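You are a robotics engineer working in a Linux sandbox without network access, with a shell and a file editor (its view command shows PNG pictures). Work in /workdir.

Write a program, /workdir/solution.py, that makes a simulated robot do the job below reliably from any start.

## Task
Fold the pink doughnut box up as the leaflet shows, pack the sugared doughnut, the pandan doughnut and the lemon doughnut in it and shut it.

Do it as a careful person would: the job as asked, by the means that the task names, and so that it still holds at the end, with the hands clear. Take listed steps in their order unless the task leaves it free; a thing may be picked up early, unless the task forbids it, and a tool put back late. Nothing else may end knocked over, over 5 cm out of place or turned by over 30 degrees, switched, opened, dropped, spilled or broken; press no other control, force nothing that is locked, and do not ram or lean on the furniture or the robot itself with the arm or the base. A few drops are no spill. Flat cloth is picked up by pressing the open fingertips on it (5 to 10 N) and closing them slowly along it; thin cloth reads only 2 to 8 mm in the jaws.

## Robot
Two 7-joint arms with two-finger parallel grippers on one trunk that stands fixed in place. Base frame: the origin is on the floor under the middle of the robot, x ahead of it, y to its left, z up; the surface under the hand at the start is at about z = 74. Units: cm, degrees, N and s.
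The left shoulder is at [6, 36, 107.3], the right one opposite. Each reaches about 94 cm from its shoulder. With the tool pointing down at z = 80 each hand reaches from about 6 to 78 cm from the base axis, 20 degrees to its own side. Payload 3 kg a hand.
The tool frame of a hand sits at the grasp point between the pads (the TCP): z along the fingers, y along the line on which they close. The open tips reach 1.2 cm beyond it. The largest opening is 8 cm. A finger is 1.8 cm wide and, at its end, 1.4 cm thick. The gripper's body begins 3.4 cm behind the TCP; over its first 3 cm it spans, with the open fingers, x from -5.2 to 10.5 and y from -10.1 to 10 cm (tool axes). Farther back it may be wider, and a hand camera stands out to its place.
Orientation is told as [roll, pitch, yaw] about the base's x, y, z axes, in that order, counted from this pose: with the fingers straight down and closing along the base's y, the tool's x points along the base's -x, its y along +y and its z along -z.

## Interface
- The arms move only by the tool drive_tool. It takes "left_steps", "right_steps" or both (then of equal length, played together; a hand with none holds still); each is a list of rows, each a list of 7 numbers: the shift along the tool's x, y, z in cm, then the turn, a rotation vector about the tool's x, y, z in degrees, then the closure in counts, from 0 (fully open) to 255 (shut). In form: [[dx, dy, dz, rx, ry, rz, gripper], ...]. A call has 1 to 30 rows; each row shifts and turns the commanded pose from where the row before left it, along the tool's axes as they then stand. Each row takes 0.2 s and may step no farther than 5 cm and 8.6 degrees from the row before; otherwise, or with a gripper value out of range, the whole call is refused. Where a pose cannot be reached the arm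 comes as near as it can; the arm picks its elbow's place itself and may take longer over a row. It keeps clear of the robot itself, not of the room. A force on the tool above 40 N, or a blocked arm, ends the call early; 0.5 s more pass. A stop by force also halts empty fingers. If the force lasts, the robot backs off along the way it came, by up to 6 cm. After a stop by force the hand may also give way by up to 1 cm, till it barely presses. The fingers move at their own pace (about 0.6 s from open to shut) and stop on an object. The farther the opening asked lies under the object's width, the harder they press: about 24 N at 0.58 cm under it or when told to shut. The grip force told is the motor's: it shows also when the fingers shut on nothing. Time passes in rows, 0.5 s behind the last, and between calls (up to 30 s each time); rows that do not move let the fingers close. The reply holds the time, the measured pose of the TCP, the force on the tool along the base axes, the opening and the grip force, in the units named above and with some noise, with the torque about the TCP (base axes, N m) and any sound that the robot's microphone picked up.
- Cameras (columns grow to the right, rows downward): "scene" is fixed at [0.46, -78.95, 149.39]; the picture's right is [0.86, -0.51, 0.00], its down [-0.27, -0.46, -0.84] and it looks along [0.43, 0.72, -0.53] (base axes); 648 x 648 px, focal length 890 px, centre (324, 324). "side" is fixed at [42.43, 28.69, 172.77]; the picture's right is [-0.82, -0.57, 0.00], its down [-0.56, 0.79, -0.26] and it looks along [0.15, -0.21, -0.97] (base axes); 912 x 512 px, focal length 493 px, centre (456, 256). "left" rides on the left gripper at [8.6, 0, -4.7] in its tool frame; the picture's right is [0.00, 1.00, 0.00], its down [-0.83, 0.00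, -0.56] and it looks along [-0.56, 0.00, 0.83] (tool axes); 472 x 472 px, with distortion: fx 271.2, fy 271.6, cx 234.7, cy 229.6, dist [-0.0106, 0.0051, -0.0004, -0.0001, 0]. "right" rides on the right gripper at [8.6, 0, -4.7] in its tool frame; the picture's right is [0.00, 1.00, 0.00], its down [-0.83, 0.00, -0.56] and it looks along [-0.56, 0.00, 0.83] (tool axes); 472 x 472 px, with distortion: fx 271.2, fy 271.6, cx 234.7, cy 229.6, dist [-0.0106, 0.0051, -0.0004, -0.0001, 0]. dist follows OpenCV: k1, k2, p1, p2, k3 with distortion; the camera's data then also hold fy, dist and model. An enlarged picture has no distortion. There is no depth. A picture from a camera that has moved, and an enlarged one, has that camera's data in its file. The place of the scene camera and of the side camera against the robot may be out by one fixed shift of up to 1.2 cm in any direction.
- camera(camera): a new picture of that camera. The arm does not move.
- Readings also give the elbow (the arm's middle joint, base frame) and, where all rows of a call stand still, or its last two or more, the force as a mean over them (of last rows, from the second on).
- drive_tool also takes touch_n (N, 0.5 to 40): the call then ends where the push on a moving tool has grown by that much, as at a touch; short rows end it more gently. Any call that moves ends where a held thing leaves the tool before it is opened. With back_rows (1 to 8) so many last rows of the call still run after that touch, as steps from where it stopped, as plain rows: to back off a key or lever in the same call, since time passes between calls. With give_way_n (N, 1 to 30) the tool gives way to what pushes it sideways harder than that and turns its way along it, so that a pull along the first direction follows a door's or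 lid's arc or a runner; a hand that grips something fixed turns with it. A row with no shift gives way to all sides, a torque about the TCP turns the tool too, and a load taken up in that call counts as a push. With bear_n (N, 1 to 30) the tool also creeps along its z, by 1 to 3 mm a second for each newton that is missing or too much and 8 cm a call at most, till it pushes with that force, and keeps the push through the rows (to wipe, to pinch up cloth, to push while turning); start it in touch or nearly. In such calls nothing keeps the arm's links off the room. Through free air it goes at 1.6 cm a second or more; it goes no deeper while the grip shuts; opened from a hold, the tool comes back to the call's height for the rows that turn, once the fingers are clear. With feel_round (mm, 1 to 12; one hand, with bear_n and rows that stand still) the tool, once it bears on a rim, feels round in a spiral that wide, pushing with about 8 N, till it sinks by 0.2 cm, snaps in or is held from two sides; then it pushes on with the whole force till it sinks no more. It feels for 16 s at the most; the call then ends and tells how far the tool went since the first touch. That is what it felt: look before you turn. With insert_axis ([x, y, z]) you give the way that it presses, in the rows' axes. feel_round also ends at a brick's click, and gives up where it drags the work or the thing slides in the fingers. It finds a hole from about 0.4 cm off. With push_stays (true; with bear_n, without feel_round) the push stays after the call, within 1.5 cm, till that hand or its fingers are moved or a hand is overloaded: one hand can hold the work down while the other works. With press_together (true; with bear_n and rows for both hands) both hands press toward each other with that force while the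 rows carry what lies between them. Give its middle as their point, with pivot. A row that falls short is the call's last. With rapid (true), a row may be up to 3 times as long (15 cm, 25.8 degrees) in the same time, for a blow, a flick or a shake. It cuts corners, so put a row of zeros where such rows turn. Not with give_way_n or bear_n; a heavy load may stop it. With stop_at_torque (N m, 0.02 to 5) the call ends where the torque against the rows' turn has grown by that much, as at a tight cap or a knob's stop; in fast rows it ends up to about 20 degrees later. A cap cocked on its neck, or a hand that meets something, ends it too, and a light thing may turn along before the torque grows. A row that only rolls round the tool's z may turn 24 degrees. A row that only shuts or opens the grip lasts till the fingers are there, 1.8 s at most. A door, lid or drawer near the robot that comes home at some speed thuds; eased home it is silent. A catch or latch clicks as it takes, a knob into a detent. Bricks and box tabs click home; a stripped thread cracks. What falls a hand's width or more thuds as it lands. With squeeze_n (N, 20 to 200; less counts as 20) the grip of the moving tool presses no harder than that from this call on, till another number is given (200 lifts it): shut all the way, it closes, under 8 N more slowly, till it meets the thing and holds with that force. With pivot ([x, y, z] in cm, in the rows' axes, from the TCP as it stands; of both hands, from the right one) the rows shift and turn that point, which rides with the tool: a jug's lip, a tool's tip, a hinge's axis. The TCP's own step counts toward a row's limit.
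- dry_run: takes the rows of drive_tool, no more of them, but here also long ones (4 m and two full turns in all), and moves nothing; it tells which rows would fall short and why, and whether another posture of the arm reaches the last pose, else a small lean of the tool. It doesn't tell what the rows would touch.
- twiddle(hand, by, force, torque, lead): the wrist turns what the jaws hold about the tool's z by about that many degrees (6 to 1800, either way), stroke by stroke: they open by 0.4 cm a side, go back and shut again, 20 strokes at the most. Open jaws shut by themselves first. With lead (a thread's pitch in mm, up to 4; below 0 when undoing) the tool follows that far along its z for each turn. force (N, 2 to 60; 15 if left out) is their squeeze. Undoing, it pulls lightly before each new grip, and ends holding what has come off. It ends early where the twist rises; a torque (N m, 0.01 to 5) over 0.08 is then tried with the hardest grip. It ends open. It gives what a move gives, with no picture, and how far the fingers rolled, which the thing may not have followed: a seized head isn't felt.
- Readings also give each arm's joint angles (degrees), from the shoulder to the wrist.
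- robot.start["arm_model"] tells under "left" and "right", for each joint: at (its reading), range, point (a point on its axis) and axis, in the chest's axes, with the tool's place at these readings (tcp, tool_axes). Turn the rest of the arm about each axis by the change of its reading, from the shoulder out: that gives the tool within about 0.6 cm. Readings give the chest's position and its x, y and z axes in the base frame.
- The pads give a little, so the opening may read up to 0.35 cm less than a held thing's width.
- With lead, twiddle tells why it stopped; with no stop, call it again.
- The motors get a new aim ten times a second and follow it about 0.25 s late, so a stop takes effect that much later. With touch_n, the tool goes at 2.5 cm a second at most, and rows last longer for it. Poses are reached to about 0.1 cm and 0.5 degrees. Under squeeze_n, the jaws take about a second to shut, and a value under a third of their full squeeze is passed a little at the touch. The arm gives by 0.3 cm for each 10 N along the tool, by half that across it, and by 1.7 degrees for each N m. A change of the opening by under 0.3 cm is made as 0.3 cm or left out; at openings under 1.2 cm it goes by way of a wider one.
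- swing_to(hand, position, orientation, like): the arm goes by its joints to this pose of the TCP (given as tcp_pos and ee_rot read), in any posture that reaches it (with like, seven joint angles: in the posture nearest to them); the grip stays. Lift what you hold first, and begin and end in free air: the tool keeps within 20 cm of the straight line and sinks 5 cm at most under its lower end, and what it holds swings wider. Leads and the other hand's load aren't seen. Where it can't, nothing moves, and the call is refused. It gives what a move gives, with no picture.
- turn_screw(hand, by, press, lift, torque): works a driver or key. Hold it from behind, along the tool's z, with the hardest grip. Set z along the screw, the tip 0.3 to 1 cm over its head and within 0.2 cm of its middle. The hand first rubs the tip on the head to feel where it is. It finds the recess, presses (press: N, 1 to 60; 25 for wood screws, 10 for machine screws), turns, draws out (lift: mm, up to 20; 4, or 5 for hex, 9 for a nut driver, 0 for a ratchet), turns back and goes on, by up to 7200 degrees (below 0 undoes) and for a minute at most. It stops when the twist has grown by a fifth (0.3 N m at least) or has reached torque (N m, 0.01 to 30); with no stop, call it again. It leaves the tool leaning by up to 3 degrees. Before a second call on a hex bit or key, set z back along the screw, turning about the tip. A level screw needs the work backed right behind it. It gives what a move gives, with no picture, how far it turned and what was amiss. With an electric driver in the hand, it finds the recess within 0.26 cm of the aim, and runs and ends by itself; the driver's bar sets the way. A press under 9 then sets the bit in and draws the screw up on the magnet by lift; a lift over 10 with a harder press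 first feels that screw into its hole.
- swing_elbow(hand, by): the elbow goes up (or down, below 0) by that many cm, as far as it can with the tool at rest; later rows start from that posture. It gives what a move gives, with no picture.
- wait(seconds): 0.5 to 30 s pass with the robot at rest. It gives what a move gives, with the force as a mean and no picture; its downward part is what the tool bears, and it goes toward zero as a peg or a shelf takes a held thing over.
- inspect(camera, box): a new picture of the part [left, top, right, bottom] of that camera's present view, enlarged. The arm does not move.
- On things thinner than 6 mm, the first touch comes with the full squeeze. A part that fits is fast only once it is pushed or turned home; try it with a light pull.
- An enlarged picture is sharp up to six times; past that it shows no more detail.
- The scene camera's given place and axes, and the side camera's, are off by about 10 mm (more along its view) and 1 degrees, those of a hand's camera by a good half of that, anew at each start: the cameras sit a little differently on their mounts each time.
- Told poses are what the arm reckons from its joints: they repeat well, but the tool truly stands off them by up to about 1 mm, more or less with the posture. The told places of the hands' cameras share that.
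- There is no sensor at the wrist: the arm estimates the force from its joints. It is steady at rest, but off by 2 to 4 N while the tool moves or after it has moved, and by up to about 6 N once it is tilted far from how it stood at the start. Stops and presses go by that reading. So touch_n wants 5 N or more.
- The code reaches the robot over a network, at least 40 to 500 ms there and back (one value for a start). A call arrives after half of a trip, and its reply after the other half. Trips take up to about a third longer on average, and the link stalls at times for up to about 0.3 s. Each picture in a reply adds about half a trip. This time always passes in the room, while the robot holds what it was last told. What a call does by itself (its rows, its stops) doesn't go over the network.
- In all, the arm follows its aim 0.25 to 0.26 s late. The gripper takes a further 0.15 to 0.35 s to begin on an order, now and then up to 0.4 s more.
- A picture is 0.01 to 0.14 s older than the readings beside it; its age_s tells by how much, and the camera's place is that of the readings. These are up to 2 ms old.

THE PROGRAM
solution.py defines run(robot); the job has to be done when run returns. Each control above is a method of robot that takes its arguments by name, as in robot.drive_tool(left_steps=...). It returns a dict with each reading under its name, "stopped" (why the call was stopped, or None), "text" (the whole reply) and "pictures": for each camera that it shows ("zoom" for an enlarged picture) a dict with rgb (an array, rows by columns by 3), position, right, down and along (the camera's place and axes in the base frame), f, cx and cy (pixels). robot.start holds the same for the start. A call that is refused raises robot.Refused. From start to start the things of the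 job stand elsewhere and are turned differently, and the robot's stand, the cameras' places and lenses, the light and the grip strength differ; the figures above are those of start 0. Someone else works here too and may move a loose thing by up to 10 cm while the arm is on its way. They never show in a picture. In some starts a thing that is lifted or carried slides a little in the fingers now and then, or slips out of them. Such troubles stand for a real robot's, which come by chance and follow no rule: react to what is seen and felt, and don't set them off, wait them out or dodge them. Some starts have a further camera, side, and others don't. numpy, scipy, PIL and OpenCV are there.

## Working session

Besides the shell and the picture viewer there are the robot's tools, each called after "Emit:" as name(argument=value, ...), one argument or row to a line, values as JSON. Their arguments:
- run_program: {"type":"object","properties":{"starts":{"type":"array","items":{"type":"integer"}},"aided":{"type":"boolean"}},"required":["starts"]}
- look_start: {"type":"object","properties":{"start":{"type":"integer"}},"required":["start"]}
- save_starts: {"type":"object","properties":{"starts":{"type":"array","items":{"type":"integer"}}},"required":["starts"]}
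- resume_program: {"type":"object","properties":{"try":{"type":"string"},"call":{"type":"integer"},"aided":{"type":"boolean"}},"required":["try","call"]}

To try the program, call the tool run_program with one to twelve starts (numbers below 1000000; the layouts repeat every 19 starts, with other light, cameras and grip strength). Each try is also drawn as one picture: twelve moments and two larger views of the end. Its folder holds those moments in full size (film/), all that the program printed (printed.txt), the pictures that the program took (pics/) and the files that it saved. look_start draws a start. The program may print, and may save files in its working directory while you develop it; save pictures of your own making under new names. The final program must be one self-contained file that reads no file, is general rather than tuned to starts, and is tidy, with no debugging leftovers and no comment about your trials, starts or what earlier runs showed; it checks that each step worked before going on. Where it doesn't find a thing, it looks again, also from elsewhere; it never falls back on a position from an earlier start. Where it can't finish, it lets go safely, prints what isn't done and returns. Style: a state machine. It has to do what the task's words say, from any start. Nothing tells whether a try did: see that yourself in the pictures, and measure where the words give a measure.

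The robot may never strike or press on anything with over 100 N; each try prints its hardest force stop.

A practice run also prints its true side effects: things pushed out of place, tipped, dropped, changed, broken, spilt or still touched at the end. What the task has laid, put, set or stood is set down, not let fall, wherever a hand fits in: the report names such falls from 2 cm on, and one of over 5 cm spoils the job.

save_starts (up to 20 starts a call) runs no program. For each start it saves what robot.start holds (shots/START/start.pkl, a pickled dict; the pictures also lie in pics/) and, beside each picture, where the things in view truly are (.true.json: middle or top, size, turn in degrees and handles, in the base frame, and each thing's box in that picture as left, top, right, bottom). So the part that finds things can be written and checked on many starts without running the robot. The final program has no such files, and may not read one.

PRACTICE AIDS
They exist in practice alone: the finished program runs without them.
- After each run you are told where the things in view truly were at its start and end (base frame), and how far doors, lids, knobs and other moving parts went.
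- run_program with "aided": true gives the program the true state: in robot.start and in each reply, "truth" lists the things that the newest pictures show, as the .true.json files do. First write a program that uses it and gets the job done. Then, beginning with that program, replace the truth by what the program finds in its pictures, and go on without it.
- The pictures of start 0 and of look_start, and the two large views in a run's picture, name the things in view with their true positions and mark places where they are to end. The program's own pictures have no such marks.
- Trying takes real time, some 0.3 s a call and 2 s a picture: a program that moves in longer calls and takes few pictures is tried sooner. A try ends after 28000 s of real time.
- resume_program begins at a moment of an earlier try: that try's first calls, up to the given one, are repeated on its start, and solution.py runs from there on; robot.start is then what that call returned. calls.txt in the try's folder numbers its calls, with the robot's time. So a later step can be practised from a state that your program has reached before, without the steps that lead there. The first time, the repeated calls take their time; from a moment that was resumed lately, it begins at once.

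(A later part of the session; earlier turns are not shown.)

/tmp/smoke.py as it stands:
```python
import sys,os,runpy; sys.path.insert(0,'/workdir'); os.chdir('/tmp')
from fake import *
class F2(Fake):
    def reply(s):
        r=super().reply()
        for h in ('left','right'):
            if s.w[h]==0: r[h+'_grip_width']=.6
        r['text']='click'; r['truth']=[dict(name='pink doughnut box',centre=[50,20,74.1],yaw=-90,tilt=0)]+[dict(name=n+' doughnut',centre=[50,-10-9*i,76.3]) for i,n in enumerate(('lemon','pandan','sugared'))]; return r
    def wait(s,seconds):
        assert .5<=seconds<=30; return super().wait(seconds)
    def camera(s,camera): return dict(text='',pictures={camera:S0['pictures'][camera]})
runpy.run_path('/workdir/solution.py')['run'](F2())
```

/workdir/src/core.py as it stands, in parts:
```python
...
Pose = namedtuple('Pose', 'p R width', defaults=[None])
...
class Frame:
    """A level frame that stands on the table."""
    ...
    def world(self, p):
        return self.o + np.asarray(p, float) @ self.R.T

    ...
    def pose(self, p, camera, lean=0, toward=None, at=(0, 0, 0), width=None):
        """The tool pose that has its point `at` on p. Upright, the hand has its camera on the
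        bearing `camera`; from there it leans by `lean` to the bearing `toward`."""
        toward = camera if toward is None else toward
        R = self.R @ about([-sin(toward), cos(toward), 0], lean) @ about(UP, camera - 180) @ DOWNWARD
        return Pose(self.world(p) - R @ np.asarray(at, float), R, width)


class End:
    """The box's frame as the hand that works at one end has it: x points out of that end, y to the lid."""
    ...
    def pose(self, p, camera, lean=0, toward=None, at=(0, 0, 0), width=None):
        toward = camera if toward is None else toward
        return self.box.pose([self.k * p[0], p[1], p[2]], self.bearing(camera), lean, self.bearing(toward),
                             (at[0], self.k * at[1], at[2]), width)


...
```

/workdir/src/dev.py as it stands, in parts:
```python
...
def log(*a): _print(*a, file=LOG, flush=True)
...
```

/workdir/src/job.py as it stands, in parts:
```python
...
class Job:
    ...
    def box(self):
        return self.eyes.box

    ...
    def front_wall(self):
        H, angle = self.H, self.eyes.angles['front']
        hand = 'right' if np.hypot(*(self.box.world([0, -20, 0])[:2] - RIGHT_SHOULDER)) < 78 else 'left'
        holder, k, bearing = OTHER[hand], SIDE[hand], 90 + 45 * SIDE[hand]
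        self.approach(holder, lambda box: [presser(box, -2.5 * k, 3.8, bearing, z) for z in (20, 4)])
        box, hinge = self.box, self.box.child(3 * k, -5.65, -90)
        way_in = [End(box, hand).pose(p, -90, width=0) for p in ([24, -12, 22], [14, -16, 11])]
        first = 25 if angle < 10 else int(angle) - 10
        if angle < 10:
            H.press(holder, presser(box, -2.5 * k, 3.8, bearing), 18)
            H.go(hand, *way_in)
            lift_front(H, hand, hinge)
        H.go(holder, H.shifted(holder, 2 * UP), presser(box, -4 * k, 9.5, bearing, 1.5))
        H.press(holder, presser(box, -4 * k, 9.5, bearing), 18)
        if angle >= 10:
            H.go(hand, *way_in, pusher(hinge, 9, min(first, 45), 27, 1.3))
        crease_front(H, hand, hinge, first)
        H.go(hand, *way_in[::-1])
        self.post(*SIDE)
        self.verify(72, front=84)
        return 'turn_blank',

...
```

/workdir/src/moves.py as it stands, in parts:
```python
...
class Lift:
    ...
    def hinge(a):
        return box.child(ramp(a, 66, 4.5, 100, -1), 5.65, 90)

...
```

```bash
cd /workdir && python3 - <<'EOF'
p='src/job.py'; s=open(p).read()
s=s.replace("""        way_in = [End(box, hand).pose(p, -90, width=0) for p in ([24, -12, 22], [14, -16, 11])]
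""","""        aside = Frame(box.world([0, -14, 0]), np.clip(box.yaw, -120, -60))
        way_in = [Pose(aside.world(p), hinge.pose([0, 0, 0], 0).R, 0) for p in ([24 * k, 2, 22], [14 * k, -2, 11])]
""")
open(p,'w').write(s)
EOF
./build.sh core.py aided.py moves.py job.py dev.py && python3 /tmp/smoke.py | tail -1; python3 /tmp/t5.py "range(19)" | grep front_wall| cut -c1-150
```

```text
Not done: turn_blank and all that comes after it.
```

Emit:
run_program(
  starts=[2,13],
  aided=true,
)

```text
start 2: the program ran to its end; ended at 875 s after 356 calls; force stops 7, the hardest at 53 N; side effects: none; picture: runs/067_start2/film.png
truly, at the start (base frame, cm): pink doughnut box middle [40.0, 4.5, 74.1], turned -85.0 degrees; sugared doughnut middle [48.2, -31.3, 76.3], turned -24.0 degrees; pink doughnut box inside top [40.4, 4.6, 74.3], turned -85.0 degrees; pandan doughnut middle [51.9, -23.3, 76.3], turned -24.0 degrees; lemon doughnut middle [55.5, -15.2, 76.3], turned -24.0 degrees; pink doughnut box back wall middle [48.9, 5.4, 74.1], turned to -0.0 degrees (shut 90.0, open 0.0); pink doughnut box lid middle [57.6, 6.2, 74.1], turned to -0.0 degrees (shut 90.0, open 0.0); pink doughnut box left back ear middle [47.5, 18.3, 74.1], turned to 0.0 degrees (shut 90.0, open 0.0); pink doughnut box right back ear middle [49.9, -7.6, 74.1], turned to 0.0 degrees (shut 90.0, open 0.0); pink doughnut box left lid wing middle [56.4, 18.3, 74.1], turned to 0.0 degrees (shut 90.0, open 0.0); pink doughnut box left outer wall middle [38.6, 18.6, 74.1], turned to -0.0 degrees (shut 90.0, open 0.0); pink doughnut box right lid wing middle [58.7, -5.8, 74.1], turned to 0.0 degrees (shut 90.0, open 0.0); pink doughnut box right outer wall middle [41.3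, -9.5, 74.1], turned to -0.0 degrees (shut 90.0, open 0.0); pink doughnut box front wall middle [31.1, 3.7, 74.1], turned to 0.0 degrees (shut 90.0, open 0.0); pink doughnut box tuck flap middle [65.9, 7.0, 74.1], turned to -0.0 degrees (shut 90.0, open 0.0); pink doughnut box left wall top middle [38.3, 22.1, 74.1], turned to 0.0 degrees (shut 90.0, open 0.0)
truly, at the end (base frame, cm): pink doughnut box middle [52.4, 26.9, 74.1], turned -95.0 degrees; pink doughnut box inside top [52.8, 26.9, 74.3], turned -95.0 degrees; pandan doughnut middle [52.5, -23.4, 76.3], turned -26.0 degrees; lemon doughnut middle [56.3, -15.5, 76.3], turned -26.0 degrees; pink doughnut box tuck flap middle [56.4, 26.6, 94.4], turned to -0.2 degrees (shut 90.0, open 0.0); pink doughnut box left lid wing middle [58.5, 38.6, 86.1], turned to 0.1 degrees (shut 90.0, open 0.0); pink doughnut box right lid wing middle [54.7, 15.7, 85.8], turned to 55.3 degrees (shut 90.0, open 0.0); pink doughnut box right inner wall middle [51.0, 9.5, 81.9], turned to 3.5 degrees (shut 90.0, open 0.0); pink doughnut box left wall top middle [53.3, 37.4, 80.7], turned to 81.6 degrees (shut 90.0, open 0.0); pink doughnut box lid middle [57.5, 26.5, 86.1], turned to 10.0 degrees (shut 90.0, open 0.0); pink doughnut box right wall top middle [51.1, 11.2, 78.8], turned to 16.1 degrees (shut 90.0, open 0.0); pink doughnut box left outer wall middle [53.3, 37.8, 77.4], turned to 89.6 degrees (shut 90.0, open 0.0); pink doughnut box left inner wall middle [53.3, 37.1, 77.6], turned to 97.7 degrees (shut 90.0, open 0.0); pink doughnut box left front ear middle [50.2, 37.7, 77.2], turned to 89.5 degrees (shut 90.0, open 0.0); pink doughnut box left back ear middle [56.5, 37.2, 77.3], turned to 89.5 degrees (shut 90.0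, open 0.0); pink doughnut box right back ear middle [54.8, 16.0, 77.3], turned to 83.7 degrees (shut 90.0, open 0.0)
truly, parts that move: pink doughnut box back wall turns from 90 (shut) to 0 (open) degrees: -0 at the start, -0 to 145.4 on the way, 88.1 at the end; pink doughnut box lid turns from 90 (shut) to 0 (open) degrees: -0 at the start, -0 to 29.8 on the way, 10 at the end; pink doughnut box left back ear turns from 90 (shut) to 0 (open) degrees: 0 at the start, -21.7 to 142.1 on the way, 89.5 at the end; pink doughnut box right back ear turns from 90 (shut) to 0 (open) degrees: 0 at the start, -21.7 to 121.9 on the way, 83.7 at the end; pink doughnut box left lid wing turns from 90 (shut) to 0 (open) degrees: 0 at the start, 0 to 0.2 on the way, 0.1 at the end; pink doughnut box left outer wall turns from 90 (shut) to 0 (open) degrees: -0 at the start, -0 to 90.4 on the way, 89.6 at the end; pink doughnut box right lid wing turns from 90 (shut) to 0 (open) degrees: 0 at the start, 0 to 95.5 on the way, 55.3 at the end; pink doughnut box right outer wall turns from 90 (shut) to 0 (open) degrees: -0 at the start, -0.2 to 86.6 on the way, 81 at the end
front_wall: stopped in row 1 (right hand): the force on the tool passed its limit at 40 N (the readings are from after the stop); the commanded pose is now the measured one
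front_wall: stopped in row 1 (left hand): the force on the tool passed its limit at 40 N (the readings are from after the stop); the commanded pose is now the measured one
side_wall right: stopped in row 6 (right hand): the force on the tool passed its limit at 46 N (the readings are from after the stop); the commanded pose is now the measured one
side_wall right: stopped in row 7 (right hand): the force on the tool passed its limit at 45 N (the readings are from after the stop); the commanded pose is now the measured one
side_wall right: stopped in row 7 (right hand): the force on the tool passed its limit at 53 N (the readings are from after the stop); the commanded pose is now the measured one
side_wall right: stopped in row 7 (right hand): the force on the tool passed its limit at 47 N (the readings are from after the stop); the commanded pose is now the measured one
side_wall right: stopped in row 7 (right hand): the force on the tool passed its limit at 49 N (the readings are from after the stop); the commanded pose is now the measured one
Not done: side_wall right and all that comes after it.

start 13: the program ran to its end; ended at 758 s after 336 calls; force stops 0; side effects: none; picture: runs/067_start13/film.png
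truly, at the start (base frame, cm): pink doughnut box middle [43.2, 23.1, 74.1], turned -99.0 degrees; sugared doughnut middle [35.0, -21.2, 76.3], turned -118.0 degrees; pink doughnut box inside top [43.6, 23.0, 74.3], turned -99.0 degrees; pandan doughnut middle [42.8, -25.2, 76.3], turned -118.0 degrees; lemon doughnut middle [50.6, -29.3, 76.3], turned -118.0 degrees; pink doughnut box left lid wing middle [62.6, 32.2, 74.1], turned to 0.0 degrees (shut 90.0, open 0.0); pink doughnut box lid middle [60.7, 20.2, 74.1], turned to -0.0 degrees (shut 90.0, open 0.0); pink doughnut box left back ear middle [54.0, 34.5, 74.1], turned to 0.0 degrees (shut 90.0, open 0.0); pink doughnut box back wall middle [52.0, 21.6, 74.1], turned to -0.0 degrees (shut 90.0, open 0.0); pink doughnut box tuck flap middle [68.9, 18.9, 74.1], turned to -0.0 degrees (shut 90.0, open 0.0); pink doughnut box left outer wall middle [45.5, 37.0, 74.1], turned to -0.0 degrees (shut 90.0, open 0.0); pink doughnut box left wall top middle [46.1, 40.5, 74.1], turned to 0.0 degrees (shut 90.0, open 0.0); pink doughnut box right lid wing middle [58.7, 8.3, 74.1], turned to 0.0 degrees (shut 90.0, open 0.0); pink doughnut box left inner wall middle [46.7, 44.0, 74.1], turned to 0.0 degrees (shut 90.0, open 0.0); pink doughnut box right back ear middle [49.8, 8.8, 74.1], turned to 0.0 degrees (shut 90.0, open 0.0); leaflet middle [87.6, 21.4, 87.3], turned -89.0 degrees
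truly, at the end (base frame, cm): pink doughnut box middle [50.4, 20.2, 74.1], turned -90.0 degrees; sugared doughnut middle [35.0, -21.2, 76.3], turned -118.0 degrees; pink doughnut box inside top [50.8, 20.2, 74.3], turned -90.0 degrees; pandan doughnut middle [42.8, -25.2, 76.3], turned -118.0 degrees; lemon doughnut middle [50.6, -29.3, 76.3], turned -118.0 degrees; pink doughnut box left lid wing middle [55.9, 32.3, 86.1], turned to 0.0 degrees (shut 90.0, open 0.0); pink doughnut box right lid wing middle [55.8, 8.1, 86.1], turned to 0.0 degrees (shut 90.0, open 0.0); pink doughnut box tuck flap middle [55.2, 20.2, 94.5], turned to 0.5 degrees (shut 90.0, open 0.0); pink doughnut box left wall top middle [50.5, 30.7, 80.7], turned to 75.1 degrees (shut 90.0, open 0.0); pink doughnut box lid middle [55.8, 20.2, 86.1], turned to 5.4 degrees (shut 90.0, open 0.0); pink doughnut box left outer wall middle [50.5, 31.0, 77.4], turned to 89.7 degrees (shut 90.0, open 0.0); pink doughnut box left inner wall middle [50.5, 30.3, 77.6], turned to 104.0 degrees (shut 90.0, open 0.0); pink doughnut box right back ear middle [53.6, 9.4, 77.3], turned to 84.3 degrees (shut 90.0, open 0.0); pink doughnut box left back ear middle [53.7, 30.7, 77.3], turned to 89.5 degrees (shut 90.0, open 0.0); pink doughnut box left front ear middle [47.3, 30.7, 77.3], turned to 89.5 degrees (shut 90.0, open 0.0); pink doughnut box right front ear middle [47.3, 9.8, 77.3], turned to 92.9 degrees (shut 90.0, open 0.0)
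truly, parts that move: pink doughnut box left lid wing turns from 90 (shut) to 0 (open) degrees: 0 at the start, 0 to 0.1 on the way, 0 at the end; pink doughnut box lid turns from 90 (shut) to 0 (open) degrees: -0 at the start, -0 to 15.9 on the way, 5.4 at the end; pink doughnut box left back ear turns from 90 (shut) to 0 (open) degrees: 0 at the start, -21.8 to 143.8 on the way, 89.5 at the end; pink doughnut box back wall turns from 90 (shut) to 0 (open) degrees: -0 at the start, -0 to 145.5 on the way, 88.7 at the end; pink doughnut box tuck flap turns from 90 (shut) to 0 (open) degrees: -0 at the start, -0 to 4.6 on the way, 0.5 at the end; pink doughnut box left outer wall turns from 90 (shut) to 0 (open) degrees: -0 at the start, -0 to 90.4 on the way, 89.7 at the end; pink doughnut box left wall top turns from 90 (shut) to 0 (open) degrees: 0 at the start, -0.1 to 80.2 on the way, 75.1 at the end; pink doughnut box right lid wing turns from 90 (shut) to 0 (open) degrees: 0 at the start, 0 to 0.1 on the way, 0 at the end
side_wall left: the tabs have not clicked home
side_wall left: the tabs have not clicked home
side_wall left: the tabs have not clicked home
side_wall left: the tabs have not clicked home
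side_wall left: the tabs have not clicked home
Not done: side_wall left and all that comes after it.
```

```bash
cd /workdir; cat > v <<'EOF'
#!/bin/bash
# v run pattern [width] : log lines without joint angles
sed -E 's/J\([^)]*\)//g; s/\(the readings are.*//; s/; the commanded pose.*//' /workdir/runs/$1*/log.txt | sed -n "$2" | cut -c1-${3:-170}
EOF
chmod +x v; ./v 067_start2 '1,75p' | grep -v "withdraw\|approach"
```

```text
1 survey t3 L(33.0,28.0,112.0)F(2,-1,-1)w8.0 R(33.1,-8.1,112.0)F(1,-1,-0)w8.0 box(40.0,4.5,74.1)y-85 
4 survey t6 L(-16.6,-1.7,25.0)F(-1,1,-0)w8.0 R(15.2,-4.4,25.0)F(1,0,-0)w8.0 box(0.0,0.0,0.1)y0 
7 survey/post t10 L(-20.9,1.7,35.0)F(-1,0,1)w8.0 R(20.9,-1.8,35.1)F(-0,1,-1)w8.0 box(0.0,0.0,0.1)y0 
13 front_wall/press t15 L(-2.3,3.5,2.6)F(-0,-0,-0)w8.0 box(0.0,0.0,0.1)y0 
14 front_wall/press t17 L(-2.3,3.6,1.8)F(-3,-1,11)w8.0 box(0.0,0.0,0.1)y0 
15 front_wall/press t18 L(-2.3,3.6,1.8)F(-3,-3,17)w8.0 box(0.0,0.0,0.1)y0 
16 front_wall t22 R(13.9,-16.0,11.1)F(0,-0,0)w0.0 box(0.0,0.0,0.1)y0 
17 front_wall/lift_front t24 R(3.19,-14.39,3.78)F(-1,0,1)w0.0 box(0.0,0.0,0.1)y0 
18 front_wall/lift_front/walk t26 R(3.20,-14.40,1.69)F(-0,1,0)w0.0 box(0.0,0.0,0.1)y0 
19 front_wall/lift_front/walk t28 R(3.10,-14.43,1.23)F(-1,1,5)w0.0 box(0.0,0.0,0.1)y0 
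20 front_wall/lift_front/walk t29 R(3.17,-14.44,1.33)F(0,0,-1)w0.0 box(0.0,0.0,0.1)y0 
21 front_wall/lift_front/walk t31 R(3.21,-13.83,1.37)F(0,-2,-1)w0.0 box(0.0,0.0,0.1)y0 
22 front_wall/lift_front/walk t33 R(3.14,-13.36,1.23)F(2,-2,3)w0.0 box(0.0,0.0,0.1)y0 
23 front_wall/lift_front/walk t34 R(3.12,-13.22,1.24)F(1,-1,1)w0.9 box(0.0,0.0,0.1)y0 
   ! 23 stopped in row 1 (right hand): the force on the tool passed its limit at 40 N 
PRINT front_wall: stopped in row 1 (right hand): the force on the tool passed its limit at 40 N 
35 front_wall/press t53 L(-2.3,3.6,2.5)F(-1,-1,-1)w8.0 box(0.0,0.0,0.2)y0 
36 front_wall/press t55 L(-2.3,3.7,1.8)F(1,-4,13)w8.0 box(0.0,0.0,0.1)y0 
37 front_wall/press t56 L(-2.3,3.7,1.8)F(1,-5,17)w8.0 box(0.0,0.0,0.1)y0 
38 front_wall t60 R(13.9,-16.0,11.1)F(1,1,0)w0.0 box(0.0,0.0,0.1)y0 
39 front_wall/lift_front t61 R(3.10,-14.51,3.90)F(0,1,-1)w0.0 box(0.0,0.0,0.1)y0 
40 front_wall/lift_front/walk t63 R(3.14,-14.42,1.75)F(-0,-0,1)w0.0 box(0.0,0.0,0.1)y0 
41 front_wall/lift_front/walk t65 R(3.15,-14.42,1.25)F(2,-1,6)w0.0 box(0.0,0.0,0.1)y0 
42 front_wall/lift_front/walk t66 R(3.12,-14.41,1.45)F(1,-1,-1)w0.0 box(0.0,0.0,0.1)y0 
43 front_wall/lift_front/walk t68 R(3.12,-13.82,1.41)F(1,-1,-0)w0.0 box(0.0,0.0,0.1)y0 
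44 front_wall/lift_front/walk t70 R(3.18,-13.36,1.32)F(-0,-2,-1)w0.0 box(0.0,0.0,0.1)y0 
45 front_wall/lift_front/walk t71 R(3.12,-13.29,1.36)F(0,-2,-1)w0.0 box(0.0,0.0,0.1)y0 
46 front_wall/lift_front/walk t72 R(3.17,-13.09,1.28)F(0,-0,-0)w0.0 box(0.0,0.1,0.1)y0 
47 front_wall/lift_front/walk t73 R(3.19,-13.04,1.27)F(-0,-3,-0)w0.0 box(0.0,0.1,0.1)y1 
48 front_wall/lift_front/walk t74 R(3.23,-12.91,1.26)F(-0,-5,0)w0.0 box(-0.1,0.2,0.1)y1 
49 front_wall/lift_front/walk t75 R(3.20,-12.85,1.26)F(-0,1,-1)w0.0 box(-0.1,0.3,0.1)y1 
   ! 49 stopped in row 1 (left hand): the force on the tool passed its limit at 40 N 
PRINT front_wall: stopped in row 1 (left hand): the force on the tool passed its limit at 40 N 
61 front_wall/press t92 L(-2.3,3.6,2.5)F(-2,-0,1)w8.0 box(0.0,0.0,0.1)y0 
62 front_wall/press t94 L(-2.3,3.6,1.8)F(-3,-6,16)w8.0 box(0.0,0.0,0.1)y0 
63 front_wall/press t94 L(-2.3,3.6,1.8)F(-4,-6,19)w8.0 box(0.0,0.0,0.1)y0 
64 front_wall t98 R(14.0,-16.0,11.0)F(-0,1,0)w0.0 box(0.0,0.1,0.1)y0 
65 front_wall/lift_front t100 R(3.15,-14.36,3.71)F(-0,-1,-0)w0.0 box(0.0,0.1,0.1)y0 
66 front_wall/lift_front/walk t102 R(3.17,-14.39,1.63)F(1,-0,1)w0.0 box(0.0,0.1,0.1)y0 
67 front_wall/lift_front/walk t104 R(3.17,-14.43,1.24)F(4,0,10)w0.0 box(0.0,0.1,0.1)y0 
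68 front_wall/lift_front/walk t105 R(3.17,-14.45,1.25)F(1,1,1)w0.0 box(0.0,0.1,0.1)y0 
69 front_wall/lift_front/walk t107 R(3.19,-13.78,1.29)F(-0,-0,-1)w0.0 box(0.0,0.1,0.1)y0 
70 front_wall/lift_front/walk t108 R(3.20,-13.34,1.28)F(0,-1,-0)w0.0 box(0.0,0.1,0.1)y0 
71 front_wall/lift_front/walk t109 R(3.23,-13.23,1.25)F(-0,-0,-1)w0.0 box(0.0,0.1,0.1)y0 
72 front_wall/lift_front/walk t110 R(3.18,-13.09,1.27)F(-0,-1,-0)w0.0 box(0.0,0.1,0.1)y0 
73 front_wall/lift_front/walk t111 R(3.19,-12.99,1.28)F(0,-5,3)w0.0 box(0.0,0.1,0.1)y0 
74 front_wall/lift_front/walk t112 R(3.22,-12.93,1.27)F(-0,-5,-0)w0.0 box(0.0,0.2,0.1)y0 
75 front_wall/lift_front/walk t113 R(3.25,-12.82,1.28)F(1,-7,0)w0.0 box(0.0,0.3,0.1)y0 
76 front_wall/lift_front/walk t116 R(2.70,-12.69,1.54)F(4,-6,-1)w0.0 box(-0.1,0.4,0.1)y1 front=5
77 front_wall/lift_front t121 R(2.97,-9.45,5.44)F(-1,-5,-1)w0.0 box(-0.1,0.7,0.1)y1 front=58
78 front_wall/lift_front t123 R(3.02,-12.68,1.99)F(1,1,0)w0.0 box(-0.0,0.6,0.1)y1 front=26
79 front_wall t124 L(-3.8,9.3,3.2)F(-1,-2,-0)w8.0 box(-0.0,0.5,0.1)y1 
80 front_wall/press t125 L(-3.8,9.4,2.5)F(-2,-1,-2)w8.0 box(-0.0,0.5,0.1)y1 
81 front_wall/press t127 L(-3.8,9.4,1.8)F(-5,-6,14)w8.0 box(-0.0,0.5,0.2)y1 
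82 front_wall/press t128 L(-3.8,9.4,1.8)F(-5,-7,17)w8.0 box(-0.0,0.5,0.2)y1 
83 front_wall/crease_front t134 R(3.0,-2.6,4.1)F(2,-9,9)w0.0 box(-0.0,0.8,0.1)y1 front=140 LfrontE=-9 RfrontE=-9
84 front_wall/crease_front t165  box(-0.0,0.8,0.1)y1 LfrontE=-13 RfrontE=-13
85 front_wall/crease_front t195  box(-0.0,0.8,0.1)y1 
86 front_wall/crease_front t198 R(3.0,-9.2,5.4)F(-0,0,1)w0.0 box(-0.0,0.8,0.2)y1 front=84 LfrontE=-1 RfrontE=-1
87 front_wall/crease_front t199 R(3.0,-9.3,10.5)F(-0,-1,-2)w0.0 box(-0.0,0.8,0.2)y1 
```

```bash
cd /workdir; ./v 067_start2 '76,290p' 150 | grep -v "withdraw\|approach\|/post\|release\|/press" | awk '!/walk/ || /[a-z]=/' | head -120
```

```text
88 front_wall t202 R(24.0,-12.0,22.0)F(0,0,-1)w0.0 box(-0.0,0.8,0.2)y1 
92 turn_blank/tow/hold t209 L(0.0,-7.4,10.2)F(-1,0,1)w7.0 box(0.0,0.0,0.1)y0 
95 turn_blank/tow/hold t213 L(0.0,-5.6,4.1)F(-2,1,-1)w0.3 box(-0.1,0.0,0.2)y0 front=90
96 turn_blank/tow/hold t214 L(0.0,-5.6,4.1)F(-2,1,-1)w0.3 box(-0.1,0.0,0.2)y0 
99 turn_blank/tow t219 L(-8.1,-6.7,4.1)F(-1,2,-1)w0.3 box(-11.7,-2.2,0.2)y38 
111 back_wall/fold_back t236 L(4.3,31.3,3.6)F(-2,0,-1)w0.0 box(0.0,0.0,0.2)y0 
122 back_wall/fold_back t255 L(4.5,27.3,10.3)F(-1,4,-2)w0.0 box(-0.0,-0.3,0.2)y1 back=14 lid=14 tuck=5
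123 back_wall/fold_back t260 L(3.1,12.4,20.2)F(1,2,-2)w0.0 box(-0.0,-0.3,0.2)y1 back=53 lid=30
124 back_wall/fold_back t266 L(-0.9,2.8,4.7)F(-2,4,8)w0.0 box(0.1,-0.2,0.1)y1 back=138 LbackE=-3 lid=13 RbackE=-3
125 back_wall/fold_back t268 L(-0.9,2.5,4.3)F(-3,7,16)w0.0 box(0.1,-0.2,0.1)y1 back=142 LbackE=-10 RbackE=-10
126 back_wall/fold_back t299  box(-0.0,-0.3,0.1)y1 back=145 front=82 LbackE=-21 lid=11 RbackE=-21
127 back_wall/fold_back t329  box(-0.0,-0.3,0.1)y1 
128 back_wall/fold_back t334 L(3.9,14.0,19.5)F(-0,-1,-1)w0.0 box(0.1,-0.4,0.2)y1 back=88 RbackE=-10 tuck=0
129 back_wall/fold_back t335 L(3.9,13.9,31.5)F(-0,-1,-1)w0.0 box(0.1,-0.4,0.2)y1 
133 square_blank/tow/hold t342 L(0.0,-7.5,10.1)F(1,0,-1)w7.0 box(0.0,0.0,0.1)y0 
136 square_blank/tow/hold t346 L(0.1,-5.7,4.1)F(-0,1,2)w0.3 box(-0.1,-0.1,0.2)y0 back=84 front=90
137 square_blank/tow/hold t347 L(0.1,-5.7,4.1)F(-0,1,1)w0.3 box(-0.1,-0.1,0.2)y0 
140 square_blank/tow t352 L(2.6,8.3,4.1)F(-1,-0,1)w0.3 box(6.5,12.4,0.2)y-46 back=79
149 ears/hold/pinch_front t364 L(-5.5,-5.6,4.9)F(-2,0,1)w0.3 box(0.0,0.0,0.2)y0 front=90
150 ears/hold/pinch_front t365 L(-5.5,-5.6,4.9)F(-2,-2,10)w0.3 box(0.0,0.1,0.1)y0 
153 ears/fold_front_ear t370 R(18.0,-8.7,8.6)F(1,-1,0)w8.0 box(-0.1,0.0,0.2)y0 
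154 ears/fold_front_ear t372 R(17.9,-8.7,3.6)F(-1,-1,1)w8.0 box(-0.1,0.0,0.2)y0 
155 ears/fold_front_ear t376 R(13.8,-3.0,3.5)F(0,2,-0)w8.0 box(-0.1,0.1,0.1)y1 RfrontE=158
156 ears/fold_front_ear t397  box(-0.1,0.0,0.1)y0 RfrontE=156
157 ears/fold_front_ear t399 R(19.0,-4.1,3.6)F(-0,1,-1)w8.0 box(-0.1,0.0,0.1)y0 RfrontE=93
158 ears/fold_front_ear t401 R(26.0,-5.0,12.0)F(-1,1,-1)w8.0 box(-0.1,0.0,0.2)y0 
159 ears/fold_back_ear/lay_hand t405 R(21.1,10.0,5.8)F(-0,-0,2)w0.0 box(-0.1,0.0,0.2)y0 
160 ears/fold_back_ear t407 R(15.3,10.5,3.6)F(-0,0,1)w0.0 box(-0.1,0.0,0.2)y0 
161 ears/fold_back_ear t413 R(9.6,2.9,3.6)F(2,-1,2)w0.0 box(-0.5,0.3,0.1)y2 back=72 RbackE=122 Rwing=74
162 ears/fold_back_ear t434  box(-0.4,0.3,0.1)y2 
163 ears/fold_back_ear t437 R(14.3,3.8,3.6)F(-1,0,-0)w0.0 box(-0.2,0.1,0.1)y1 back=76 RbackE=72 Rwing=43
164 ears/fold_back_ear t438 R(21.0,1.9,5.9)F(-1,2,0)w0.0 box(-0.2,0.1,0.1)y1 
165 ears/fold_back_ear/stand_hand t442 R(28.0,-0.0,16.0)F(0,0,-1)w0.0 box(-0.2,0.1,0.1)y1 
175 ears/hold/pinch_front t459 R(5.5,-5.8,4.8)F(0,-0,-0)w0.3 box(-0.0,-0.2,0.2)y0 front=90
176 ears/hold/pinch_front t460 R(5.5,-5.8,4.8)F(1,-1,6)w0.3 box(-0.0,-0.2,0.1)y0 
179 ears/fold_front_ear t465 L(-17.9,-8.6,8.7)F(-0,1,-0)w8.0 box(0.0,0.0,0.1)y0 
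180 ears/fold_front_ear t466 L(-17.9,-8.6,3.6)F(-1,2,-1)w8.0 box(0.0,0.0,0.1)y0 
181 ears/fold_front_ear t470 L(-13.8,-3.0,3.7)F(-2,2,-1)w8.0 box(0.0,0.1,0.1)y0 LfrontE=156
182 ears/fold_front_ear t491  box(0.0,0.1,0.1)y0 
183 ears/fold_front_ear t494 L(-19.0,-4.0,3.6)F(2,0,-0)w8.0 box(0.0,0.1,0.1)y0 LfrontE=93
184 ears/fold_front_ear t495 L(-26.0,-5.0,12.0)F(-2,3,1)w8.0 box(0.0,0.1,0.1)y0 
185 ears/fold_back_ear/lay_hand t500 L(-20.9,10.1,6.0)F(1,-2,-0)w0.0 box(0.0,0.1,0.1)y0 
186 ears/fold_back_ear t501 L(-15.3,10.5,3.7)F(-0,-4,-0)w0.0 box(0.0,0.1,0.1)y0 
187 ears/fold_back_ear t508 L(-9.5,3.0,3.7)F(-1,-4,-0)w0.0 box(0.0,0.1,0.1)y0 back=80 LbackE=142
188 ears/fold_back_ear t528  box(0.0,0.1,0.1)y0 
189 ears/fold_back_ear t531 L(-14.3,3.9,3.7)F(1,-2,-1)w0.0 box(0.0,0.1,0.1)y0 LbackE=84
190 ears/fold_back_ear t532 L(-21.0,2.0,6.0)F(1,-2,1)w0.0 box(0.0,0.1,0.1)y0 
191 ears/fold_back_ear/stand_hand t536 L(-27.9,0.0,16.0)F(-2,0,-2)w0.0 box(0.0,0.1,0.1)y0 Rwing=37
195 raise_flap/erect_back/lay_hand t547 L(-21.0,10.1,6.0)F(0,-3,-2)w0.0 box(0.0,0.0,0.1)y0 
196 raise_flap/erect_back t549 L(-10.0,11.6,4.5)F(-0,-2,-2)w3.0 box(0.0,0.0,0.1)y0 
197 raise_flap/erect_back t551 L(-10.2,8.4,4.5)F(-2,1,1)w2.9 box(-0.1,-0.2,0.1)y1 back=92 lid=6
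198 raise_flap/erect_back t553 L(-21.0,10.0,6.0)F(-0,-2,0)w0.0 box(-0.1,-0.1,0.1)y1 back=87 Rwing=34
199 raise_flap/erect_back/stand_hand t557 L(-27.9,0.0,16.0)F(2,0,1)w0.0 box(-0.1,-0.1,0.1)y0 lid=10
200 raise_flap/lift_flap t561 L(-26.64,-0.17,3.73)F(-0,0,-2)w0.0 box(-0.0,-0.1,0.1)y0 
210 raise_flap/lift_flap/walk t576 L(-25.03,0.48,1.70)F(-5,0,-0)w0.0 box(0.2,-0.0,0.1)y0 Linner=2 Ltop=2
211 raise_flap/lift_flap t579 L(-23.48,-0.06,6.44)F(-3,-0,-1)w0.0 box(0.1,-0.0,0.1)y0 Linner=12 Louter=16 Ltop=13
212 raise_flap/lift_flap t581 L(-16.38,-0.01,12.21)F(-2,-0,-1)w0.0 box(0.1,-0.0,0.1)y0 Linner=8 Louter=60 Ltop=15
213 raise_flap/lift_flap t597  box(0.1,-0.0,0.1)y0 
214 raise_flap/lift_flap t600 L(-23.25,-0.05,6.20)F(-2,-0,-0)w0.0 box(0.1,-0.0,0.1)y0 Linner=1 Louter=32 Ltop=6
215 raise_flap/lift_flap t603 L(-29.92,0.01,12.03)F(-2,-1,-1)w8.0 box(0.0,0.0,0.1)y0 
219 side_wall t611 L(-29.9,0.0,12.0)F(-3,0,-1)w8.0 box(0.0,0.0,0.1)y0 
220 side_wall/roll_flap t613 L(-27.9,-0.7,6.2)F(-5,1,3)w7.9 box(-0.0,-0.1,0.1)y0 
221 side_wall/roll_flap t618 L(-17.0,-0.5,11.3)F(-4,-2,-2)w8.0 box(0.0,0.0,0.1)y0 LbackE=88 Linner=5 Louter=81 Ltop=11
222 side_wall/roll_flap t621 L(-10.7,-0.9,7.2)F(0,1,2)w8.0 box(0.0,0.0,0.1)y0 Linner=11 Louter=90 Ltop=95
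223 side_wall/roll_flap t623 L(-8.8,-0.9,7.0)F(-2,2,-1)w4.1 box(0.0,0.0,0.1)y0 LbackE=93 Ltop=97
224 side_wall/roll_flap/clamp t626 L(-9.0,-0.8,4.1)F(-1,2,4)w3.8 box(0.0,0.0,0.1)y0 Linner=44
225 side_wall/roll_flap/clamp t627  box(0.0,0.0,0.1)y0 
226 side_wall/roll_flap/clamp t629 L(-9.6,-0.7,3.8)F(-3,3,3)w2.6 box(0.0,0.0,0.1)y0 LbackE=91 Linner=59
227 side_wall/roll_flap/clamp t630  box(0.0,0.0,0.1)y0 
228 side_wall/roll_flap/clamp t632 L(-10.0,-0.7,4.0)F(1,1,-0)w2.0 box(0.0,0.0,0.2)y0 LfrontE=90 Linner=78 Ltop=87
229 side_wall/roll_flap/clamp t633  box(0.0,0.0,0.1)y0 Linner=87 Ltop=80
230 side_wall/roll_flap/clamp t634 L(-10.4,-0.7,4.2)F(-4,-1,5)w0.9 box(0.1,-0.0,0.1)y0 Linner=110 Ltop=71
231 side_wall/roll_flap/clamp t636  box(0.1,-0.0,0.1)y0 
232 side_wall/roll_flap/clamp t637 L(-10.4,-0.8,4.0)F(-4,-0,0)w0.9 box(0.1,-0.0,0.1)y0 
233 side_wall/roll_flap/clamp t638  box(0.1,-0.0,0.1)y0 
234 side_wall/roll_flap/clamp t640 L(-10.4,-0.7,3.7)F(-4,-1,17)w1.0 box(0.1,-0.0,0.1)y0 Linner=99 Ltop=81
   ! 234 heard: click, click
235 side_wall/roll_flap/clamp t641  box(0.1,-0.0,0.1)y0 
236 side_wall/roll_flap/clamp t643 L(-10.4,-0.7,3.7)F(0,1,-1)w2.1 box(0.1,-0.0,0.1)y0 
237 side_wall/roll_flap/clamp t644  box(0.1,-0.0,0.1)y0 
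238 side_wall/roll_flap t648 L(-23.8,-2.9,14.0)F(-2,1,0)w3.1 box(0.0,0.0,0.1)y0 
248 raise_flap/hold/pinch_front t665 L(-5.4,-5.6,5.0)F(-1,0,-0)w0.3 box(-0.1,0.1,0.2)y0 
249 raise_flap/hold/pinch_front t666 L(-5.4,-5.6,4.9)F(-1,-2,9)w0.3 box(-0.1,0.1,0.2)y0 
252 raise_flap/lift_flap t670 R(26.67,0.05,3.59)F(1,0,0)w0.0 box(0.0,0.0,0.1)y0 
263 raise_flap/lift_flap t688 R(23.56,-0.13,6.25)F(3,0,-2)w0.0 box(-0.2,0.0,0.2)y1 Rinner=11 Router=16 Rtop=12
264 raise_flap/lift_flap t690 R(16.39,-0.04,12.12)F(2,0,-0)w0.0 box(-0.2,0.1,0.2)y1 RbackE=85 Rinner=8 Router=57 Rtop=20
265 raise_flap/lift_flap t706  box(-0.1,0.1,0.2)y1 
266 raise_flap/lift_flap t709 R(23.35,-0.08,6.02)F(-1,0,1)w0.0 box(-0.1,0.1,0.2)y1 RbackE=80 Rinner=1 Router=30 Rtop=10
267 raise_flap/lift_flap t712 R(29.91,-0.02,11.90)F(-0,0,-1)w8.0 box(-0.1,0.1,0.2)y1 
271 side_wall t720 R(29.9,-0.0,11.9)F(1,0,1)w8.0 box(0.0,0.0,0.2)y0 
272 side_wall/roll_flap t722 R(28.0,-0.8,6.2)F(4,1,1)w8.0 box(0.0,0.0,0.2)y-1 Rtop=12
273 side_wall/roll_flap t726 R(17.1,-0.5,11.2)F(5,1,-1)w8.0 box(0.0,0.0,0.2)y0 Rinner=4 Router=79 Rtop=15 Rwing=77
274 side_wall/roll_flap t728 R(14.2,-0.1,11.1)F(5,0,1)w7.9 box(-1.7,-0.0,0.2)y2 RbackE=89 Rinner=2 Router=86 Rwing=92
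   ! 274 stopped in row 6 (right hand): the force on the tool passed its limit at 46 N 
PRINT side_wall right: stopped in row 6 (right hand): the force on the tool passed its limit at 46 N 
286 side_wall/hold/pinch_front t748 L(-5.2,-5.6,5.0)F(-2,-0,0)w0.3 box(0.1,-0.0,0.2)y-1 RbackE=83
287 side_wall/hold/pinch_front t749 L(-5.2,-5.6,5.0)F(-2,-3,12)w0.3 box(0.1,-0.0,0.1)y-1 
290 side_wall t753 R(29.9,-0.0,11.9)F(1,0,1)w8.0 box(0.0,0.0,0.2)y0 
291 side_wall/roll_flap t755 R(27.9,-0.7,6.2)F(3,2,2)w8.0 box(0.0,0.0,0.1)y0 Rinner=16 Rtop=39
292 side_wall/roll_flap t760 R(17.0,-0.5,11.2)F(4,2,-2)w8.0 box(0.0,0.0,0.2)y0 Rinner=4 Router=78 Rtop=18 Rwing=78
293 side_wall/roll_flap t762 R(14.1,-0.0,11.0)F(10,2,1)w7.9 box(-1.8,0.0,0.2)y3 RbackE=89 Router=82 Rtop=20 Rwing=95
   ! 293 stopped in row 7 (right hand): the force on the tool passed its limit at 45 N 
PRINT side_wall right: stopped in row 7 (right hand): the force on the tool passed its limit at 45 N 
305 side_wall/hold/pinch_front t782 L(-5.0,-5.7,5.0)F(1,-1,-1)w0.3 box(0.1,-0.1,0.2)y-1 RbackE=83
306 side_wall/hold/pinch_front t783 L(-5.0,-5.7,5.0)F(1,-3,9)w0.3 box(0.1,-0.1,0.2)y-1 
309 side_wall t787 R(29.8,-0.1,11.9)F(1,0,0)w8.0 box(0.0,0.0,0.2)y0 
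310 side_wall/roll_flap t789 R(27.8,-0.8,6.1)F(2,0,0)w8.0 box(0.0,0.0,0.2)y0 Rtop=18
311 side_wall/roll_flap t794 R(16.8,-0.6,11.2)F(2,0,-1)w8.0 box(0.0,0.0,0.2)y0 Router=78 Rwing=81
312 side_wall/roll_flap t796 R(14.0,0.0,11.0)F(9,3,3)w7.9 box(-1.9,0.2,0.2)y3 RbackE=88 Router=81 Rtop=22 Rwing=95
   ! 312 stopped in row 7 (right hand): the force on the tool passed its limit at 53 N 
PRINT side_wall right: stopped in row 7 (right hand): the force on the tool passed its limit at 53 N 
324 side_wall/hold/pinch_front t815 L(-4.9,-5.6,5.0)F(1,-1,0)w0.3 box(0.1,0.0,0.2)y-1 RbackE=84
325 side_wall/hold/pinch_front t816 L(-4.9,-5.6,5.0)F(1,-3,10)w0.3 box(0.1,0.0,0.2)y-1 
328 side_wall t821 R(29.9,-0.1,12.1)F(-0,1,0)w8.0 box(0.0,0.0,0.2)y0 
329 side_wall/roll_flap t822 R(27.9,-0.9,6.2)F(1,0,-0)w8.0 box(0.0,0.0,0.2)y0 Rtop=18
330 side_wall/roll_flap t827 R(17.0,-0.7,11.2)F(3,2,-2)w8.0 box(0.0,0.0,0.2)y0 Router=78 Rwing=80
331 side_wall/roll_flap t829 R(14.0,-0.2,11.0)F(9,4,2)w7.9 box(-1.9,0.0,0.2)y3 RbackE=89 Router=81 Rtop=22 Rwing=95
   ! 331 stopped in row 7 (right hand): the force on the tool passed its limit at 47 N 
PRINT side_wall right: stopped in row 7 (right hand): the force on the tool passed its limit at 47 N 
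343 side_wall/hold/pinch_front t849 L(-5.0,-5.6,5.0)F(-0,1,-1)w0.3 box(0.0,0.0,0.2)y-1 RbackE=84
```

```bash
cd /workdir; ./v 067_start13 '1,215p' 150 | grep -E "back_ear t|erect_back t|roll_flap|heard|PRINT|crease_front.*=|fold_back t.*=|tow t" | grep -v "t[0-9]*  box[^=]*$"; sed -n '/^def back_ear/,/^def [a-z_]*(/p' src_old/steps.py
```

```text
35 front_wall/crease_front t49 R(2.9,-2.6,4.2)F(1,-5,9)w0.0 box(0.1,0.8,0.1)y1 front=138 LfrontE=-5 RfrontE=-5
36 front_wall/crease_front t80  box(0.1,0.8,0.1)y1 LfrontE=-9 RfrontE=-9
38 front_wall/crease_front t112 R(3.0,-9.4,5.5)F(0,0,2)w0.0 box(0.1,0.8,0.2)y1 front=83 LfrontE=-1 RfrontE=-1
51 turn_blank/tow t131 L(12.3,-8.9,4.2)F(-1,-1,0)w0.3 box(7.8,-5.5,0.2)y53 
73 back_wall/fold_back t162 L(4.4,27.4,10.5)F(-2,2,-0)w0.0 box(0.1,-0.2,0.2)y1 back=15 lid=14 tuck=5
74 back_wall/fold_back t166 L(3.0,12.3,20.4)F(-0,1,0)w0.0 box(0.1,-0.2,0.2)y1 back=63 lid=16
75 back_wall/fold_back t172 L(-0.9,2.7,4.8)F(-2,4,6)w0.0 box(0.1,-0.1,0.1)y1 back=138 LbackE=-3 lid=6 RbackE=-3
76 back_wall/fold_back t174 L(-0.9,2.4,4.5)F(-1,7,14)w0.0 box(0.1,-0.1,0.1)y1 back=142 LbackE=-10 RbackE=-10
77 back_wall/fold_back t204  box(0.1,-0.1,0.1)y1 back=146 LbackE=-22 RbackE=-22
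79 back_wall/fold_back t239 L(3.9,13.8,19.7)F(0,-0,2)w0.0 box(0.1,-0.3,0.2)y1 back=87 RbackE=-10 tuck=1
91 square_blank/tow t254 L(2.3,8.4,4.2)F(-1,-2,1)w0.3 box(6.3,12.3,0.2)y-46 back=79
111 ears/fold_back_ear t305 R(15.3,10.4,3.7)F(-2,-0,-1)w0.0 box(-0.1,0.0,0.2)y0 
112 ears/fold_back_ear t311 R(9.5,2.9,3.8)F(-1,-1,-0)w0.0 box(-0.1,0.0,0.1)y0 back=84 RbackE=144
114 ears/fold_back_ear t334 R(14.3,3.8,3.7)F(-3,0,-2)w0.0 box(-0.1,0.0,0.2)y0 back=81 RbackE=85
115 ears/fold_back_ear t336 R(21.0,1.9,5.9)F(-2,-0,-2)w0.0 box(-0.1,0.0,0.2)y0 
137 ears/fold_back_ear t395 L(-15.2,10.5,3.9)F(0,-1,1)w0.0 box(0.1,-0.0,0.1)y0 
138 ears/fold_back_ear t401 L(-9.4,2.9,3.8)F(-1,-2,1)w0.0 box(0.2,-0.0,0.1)y0 back=84 LbackE=144
139 ears/fold_back_ear t421  box(0.1,0.1,0.1)y0 back=81 LbackE=140
140 ears/fold_back_ear t424 L(-14.3,3.9,3.9)F(-0,-2,1)w0.0 box(0.1,-0.0,0.2)y0 LbackE=83
141 ears/fold_back_ear t425 L(-21.0,1.9,6.2)F(1,-1,1)w0.0 box(0.1,-0.0,0.1)y0 
147 raise_flap/erect_back t440 L(-10.0,11.5,4.7)F(-1,-1,0)w3.0 box(0.0,0.0,0.2)y0 
148 raise_flap/erect_back t442 L(-10.1,8.4,4.8)F(-3,3,2)w3.0 box(-0.1,-0.2,0.2)y1 back=92
149 raise_flap/erect_back t444 L(-21.0,9.9,6.2)F(-0,-1,0)w0.0 box(0.0,0.0,0.2)y0 back=86
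171 side_wall/roll_flap t499 L(-28.0,-0.9,6.5)F(-4,-2,4)w8.0 box(0.1,-0.0,0.1)y0 Linner=4 Louter=32 Ltop=8
172 side_wall/roll_flap t504 L(-16.9,-0.6,11.5)F(-1,0,0)w8.0 box(0.0,0.0,0.1)y0 LbackE=88 Louter=82
173 side_wall/roll_flap t507 L(-10.8,-1.0,7.3)F(0,-0,3)w8.0 box(0.0,0.0,0.1)y0 Linner=48 Louter=90 Ltop=60
174 side_wall/roll_flap t509 L(-8.9,-1.0,7.3)F(-1,-1,1)w4.1 box(0.0,0.0,0.1)y0 LbackE=92 Linner=42 Ltop=67
175 side_wall/roll_flap/clamp t512 L(-8.9,-0.8,4.3)F(0,0,3)w3.8 box(0.1,-0.0,0.1)y0 Linner=68 Ltop=76
177 side_wall/roll_flap/clamp t514 L(-9.5,-0.8,4.1)F(-2,-2,4)w2.6 box(0.2,-0.0,0.1)y0 Linner=79 Ltop=79
179 side_wall/roll_flap/clamp t517 L(-10.2,-0.8,4.2)F(1,-2,-0)w1.5 box(0.2,-0.0,0.2)y0 LbackE=90 Linner=107 Ltop=68
180 side_wall/roll_flap/clamp t518 L(-10.2,-0.7,3.9)F(-2,1,1)w1.6 R(5.4,-5.5,4.8)F(-1,-0,3)w0.3 box(0.0,0.1,0.1)y0 Linner=103
181 side_wall/roll_flap/clamp t519  box(0.0,0.1,0.2)y0 Ltop=70
182 side_wall/roll_flap/clamp t520 L(-10.5,-0.8,3.9)F(-0,0,0)w0.9 box(0.0,0.1,0.2)y0 Linner=111
184 side_wall/roll_flap/clamp t522 L(-10.5,-0.8,4.0)F(-1,-1,-0)w0.9 box(0.0,0.1,0.1)y0 
186 side_wall/roll_flap/clamp t524 L(-10.4,-0.7,3.7)F(-2,-6,22)w1.0 box(0.0,0.1,0.1)y0 Linner=101 Ltop=78
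   ! 187 heard: click, click
188 side_wall/roll_flap/clamp t527 L(-10.4,-0.7,3.7)F(-0,-2,2)w2.1 box(0.0,0.1,0.2)y0 back=88 Linner=99
190 side_wall/roll_flap t532 L(-24.0,-3.0,14.0)F(0,-1,-0)w3.0 box(0.1,0.1,0.2)y0 
PRINT side_wall left: the tabs have not clicked home
207 side_wall/roll_flap t556 L(-28.1,-0.8,6.1)F(-0,-1,0)w8.0 box(0.0,0.0,0.2)y0 
208 side_wall/roll_flap t560 L(-17.1,-0.5,11.3)F(1,-0,-0)w8.0 box(0.0,0.0,0.2)y0 
209 side_wall/roll_flap t564 L(-11.0,-0.9,7.1)F(1,-0,1)w8.0 box(0.0,0.0,0.2)y0 
210 side_wall/roll_flap t566 L(-9.0,-0.9,7.0)F(0,-1,0)w4.2 box(0.1,-0.0,0.2)y0 
211 side_wall/roll_flap/clamp t568 L(-9.1,-0.7,4.0)F(1,-0,0)w3.8 box(0.1,-0.0,0.2)y0 
213 side_wall/roll_flap/clamp t570 L(-9.6,-0.7,3.8)F(0,-1,0)w2.5 box(0.2,-0.0,0.2)y0 Linner=101
215 side_wall/roll_flap/clamp t572 L(-10.1,-0.7,3.9)F(-1,-1,1)w1.5 box(0.2,-0.0,0.2)y0 
217 side_wall/roll_flap/clamp t575 L(-10.4,-0.7,4.0)F(-1,-0,0)w0.9 box(0.1,-0.0,0.2)y0 
219 side_wall/roll_flap/clamp t577 L(-10.4,-0.7,4.0)F(-1,-1,2)w0.9 box(0.1,-0.0,0.2)y0 
221 side_wall/roll_flap/clamp t580 L(-10.4,-0.7,4.0)F(-1,-8,29)w0.9 box(0.1,-0.0,0.1)y0 
223 side_wall/roll_flap/clamp t582 L(-10.4,-0.7,4.0)F(-1,-1,1)w2.2 box(0.1,-0.0,0.2)y0 
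225 side_wall/roll_flap t586 L(-24.0,-3.0,14.1)F(-1,-1,1)w3.0 box(0.1,-0.0,0.1)y0 
PRINT side_wall left: the tabs have not clicked home
242 side_wall/roll_flap t608 L(-28.0,-0.7,6.2)F(-0,-0,1)w8.0 box(0.0,0.0,0.2)y0 
243 side_wall/roll_flap t613 L(-17.1,-0.5,11.3)F(-0,-1,1)w8.0 box(0.0,0.0,0.2)y0 
244 side_wall/roll_flap t616 L(-11.0,-0.9,7.1)F(0,-1,1)w8.0 box(0.0,0.0,0.2)y0 
245 side_wall/roll_flap t618 L(-9.0,-1.0,7.1)F(1,-1,0)w4.1 box(0.0,0.0,0.2)y0 
246 side_wall/roll_flap/clamp t621 L(-9.1,-0.7,4.0)F(0,-0,1)w3.8 box(0.1,-0.0,0.1)y0 Ltop=76
248 side_wall/roll_flap/clamp t623 L(-9.6,-0.7,3.9)F(1,-2,1)w2.6 box(0.1,-0.0,0.1)y0 Linner=103
250 side_wall/roll_flap/clamp t626 L(-10.1,-0.7,3.9)F(1,-1,1)w1.5 box(0.1,-0.0,0.1)y0 
252 side_wall/roll_flap/clamp t628 L(-10.4,-0.7,4.0)F(-0,-2,4)w0.9 box(0.1,-0.0,0.2)y0 
254 side_wall/roll_flap/clamp t630 L(-10.4,-0.8,4.0)F(1,-1,1)w0.9 box(0.1,-0.0,0.1)y0 
256 side_wall/roll_flap/clamp t632 L(-10.4,-0.7,4.0)F(0,-7,29)w0.9 box(0.1,-0.0,0.1)y0 
258 side_wall/roll_flap/clamp t636 L(-10.4,-0.7,4.0)F(1,-2,1)w2.2 box(0.1,-0.0,0.2)y0 
260 side_wall/roll_flap t640 L(-23.9,-2.9,14.1)F(-1,-1,0)w3.0 box(0.0,0.0,0.2)y0 
PRINT side_wall left: the tabs have not clicked home
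def back_ear(H, S, note, top=155, seconds=20, erect=False):
    LEAN = 69

    def way(e):
        r = 4.4 / cos(min(e, 0) / 2) if e < 10 else ramp(e, 10, 4.4, 60, 3.9, 120, 2.8)
        touch = np.array([10.5, 5.65]) + r * np.array([cos(e), -sin(e)]) + HALF * np.array([sin(e), cos(e)])
        return S.pose([*touch, 4.1], 180, LEAN, 0, at=(.88, -1.38 * np.clip(cos(e) * 2, -1, 1), TIP), width=0)
    near = lambda x, y, z, w=0: S.pose([x, y, z], 180, LEAN, 0, width=w)
    H.go(S.hand, S.pose([26, 0, 16], -90, width=0), S.pose([26, 4, 12], -135, 35, 0), near(21, 10, 6)); note('near')
    H.go(S.hand, way(-45), step=1.5); note('behind')
    for A in (range(-30, 91, 10), range(95, 121, 5), range(125, top + 1, 5)):
        H.go(S.hand, *map(way, A), step=1); note(f'ear{A[-1]}')
    H.wait(seconds)
    H.go(S.hand, *map(way, range(top - 10, 49, -10)), step=1.5); note('rest')
    if erect:
        H.go(S.hand, near(17, 4, 4.5, 3), near(17, 11.5, 4.5), near(10, 11.5, 4.5, 3), step=2); note('behind wall')
        H.go(S.hand, near(10, 8.3, 4.5, 3), step=.5); note('erect')
        H.go(S.hand, near(10, 10, 4.5, 3), near(21, 10, 6), step=2); note('erected')
    else:
        H.go(S.hand, near(21, 2, 6))
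    H.go(S.hand, S.pose([26, 0, 12], -135, 35, 0), S.pose([28, 0, 16], -90)); note('away')


def lift_flap(H, S, note):
```

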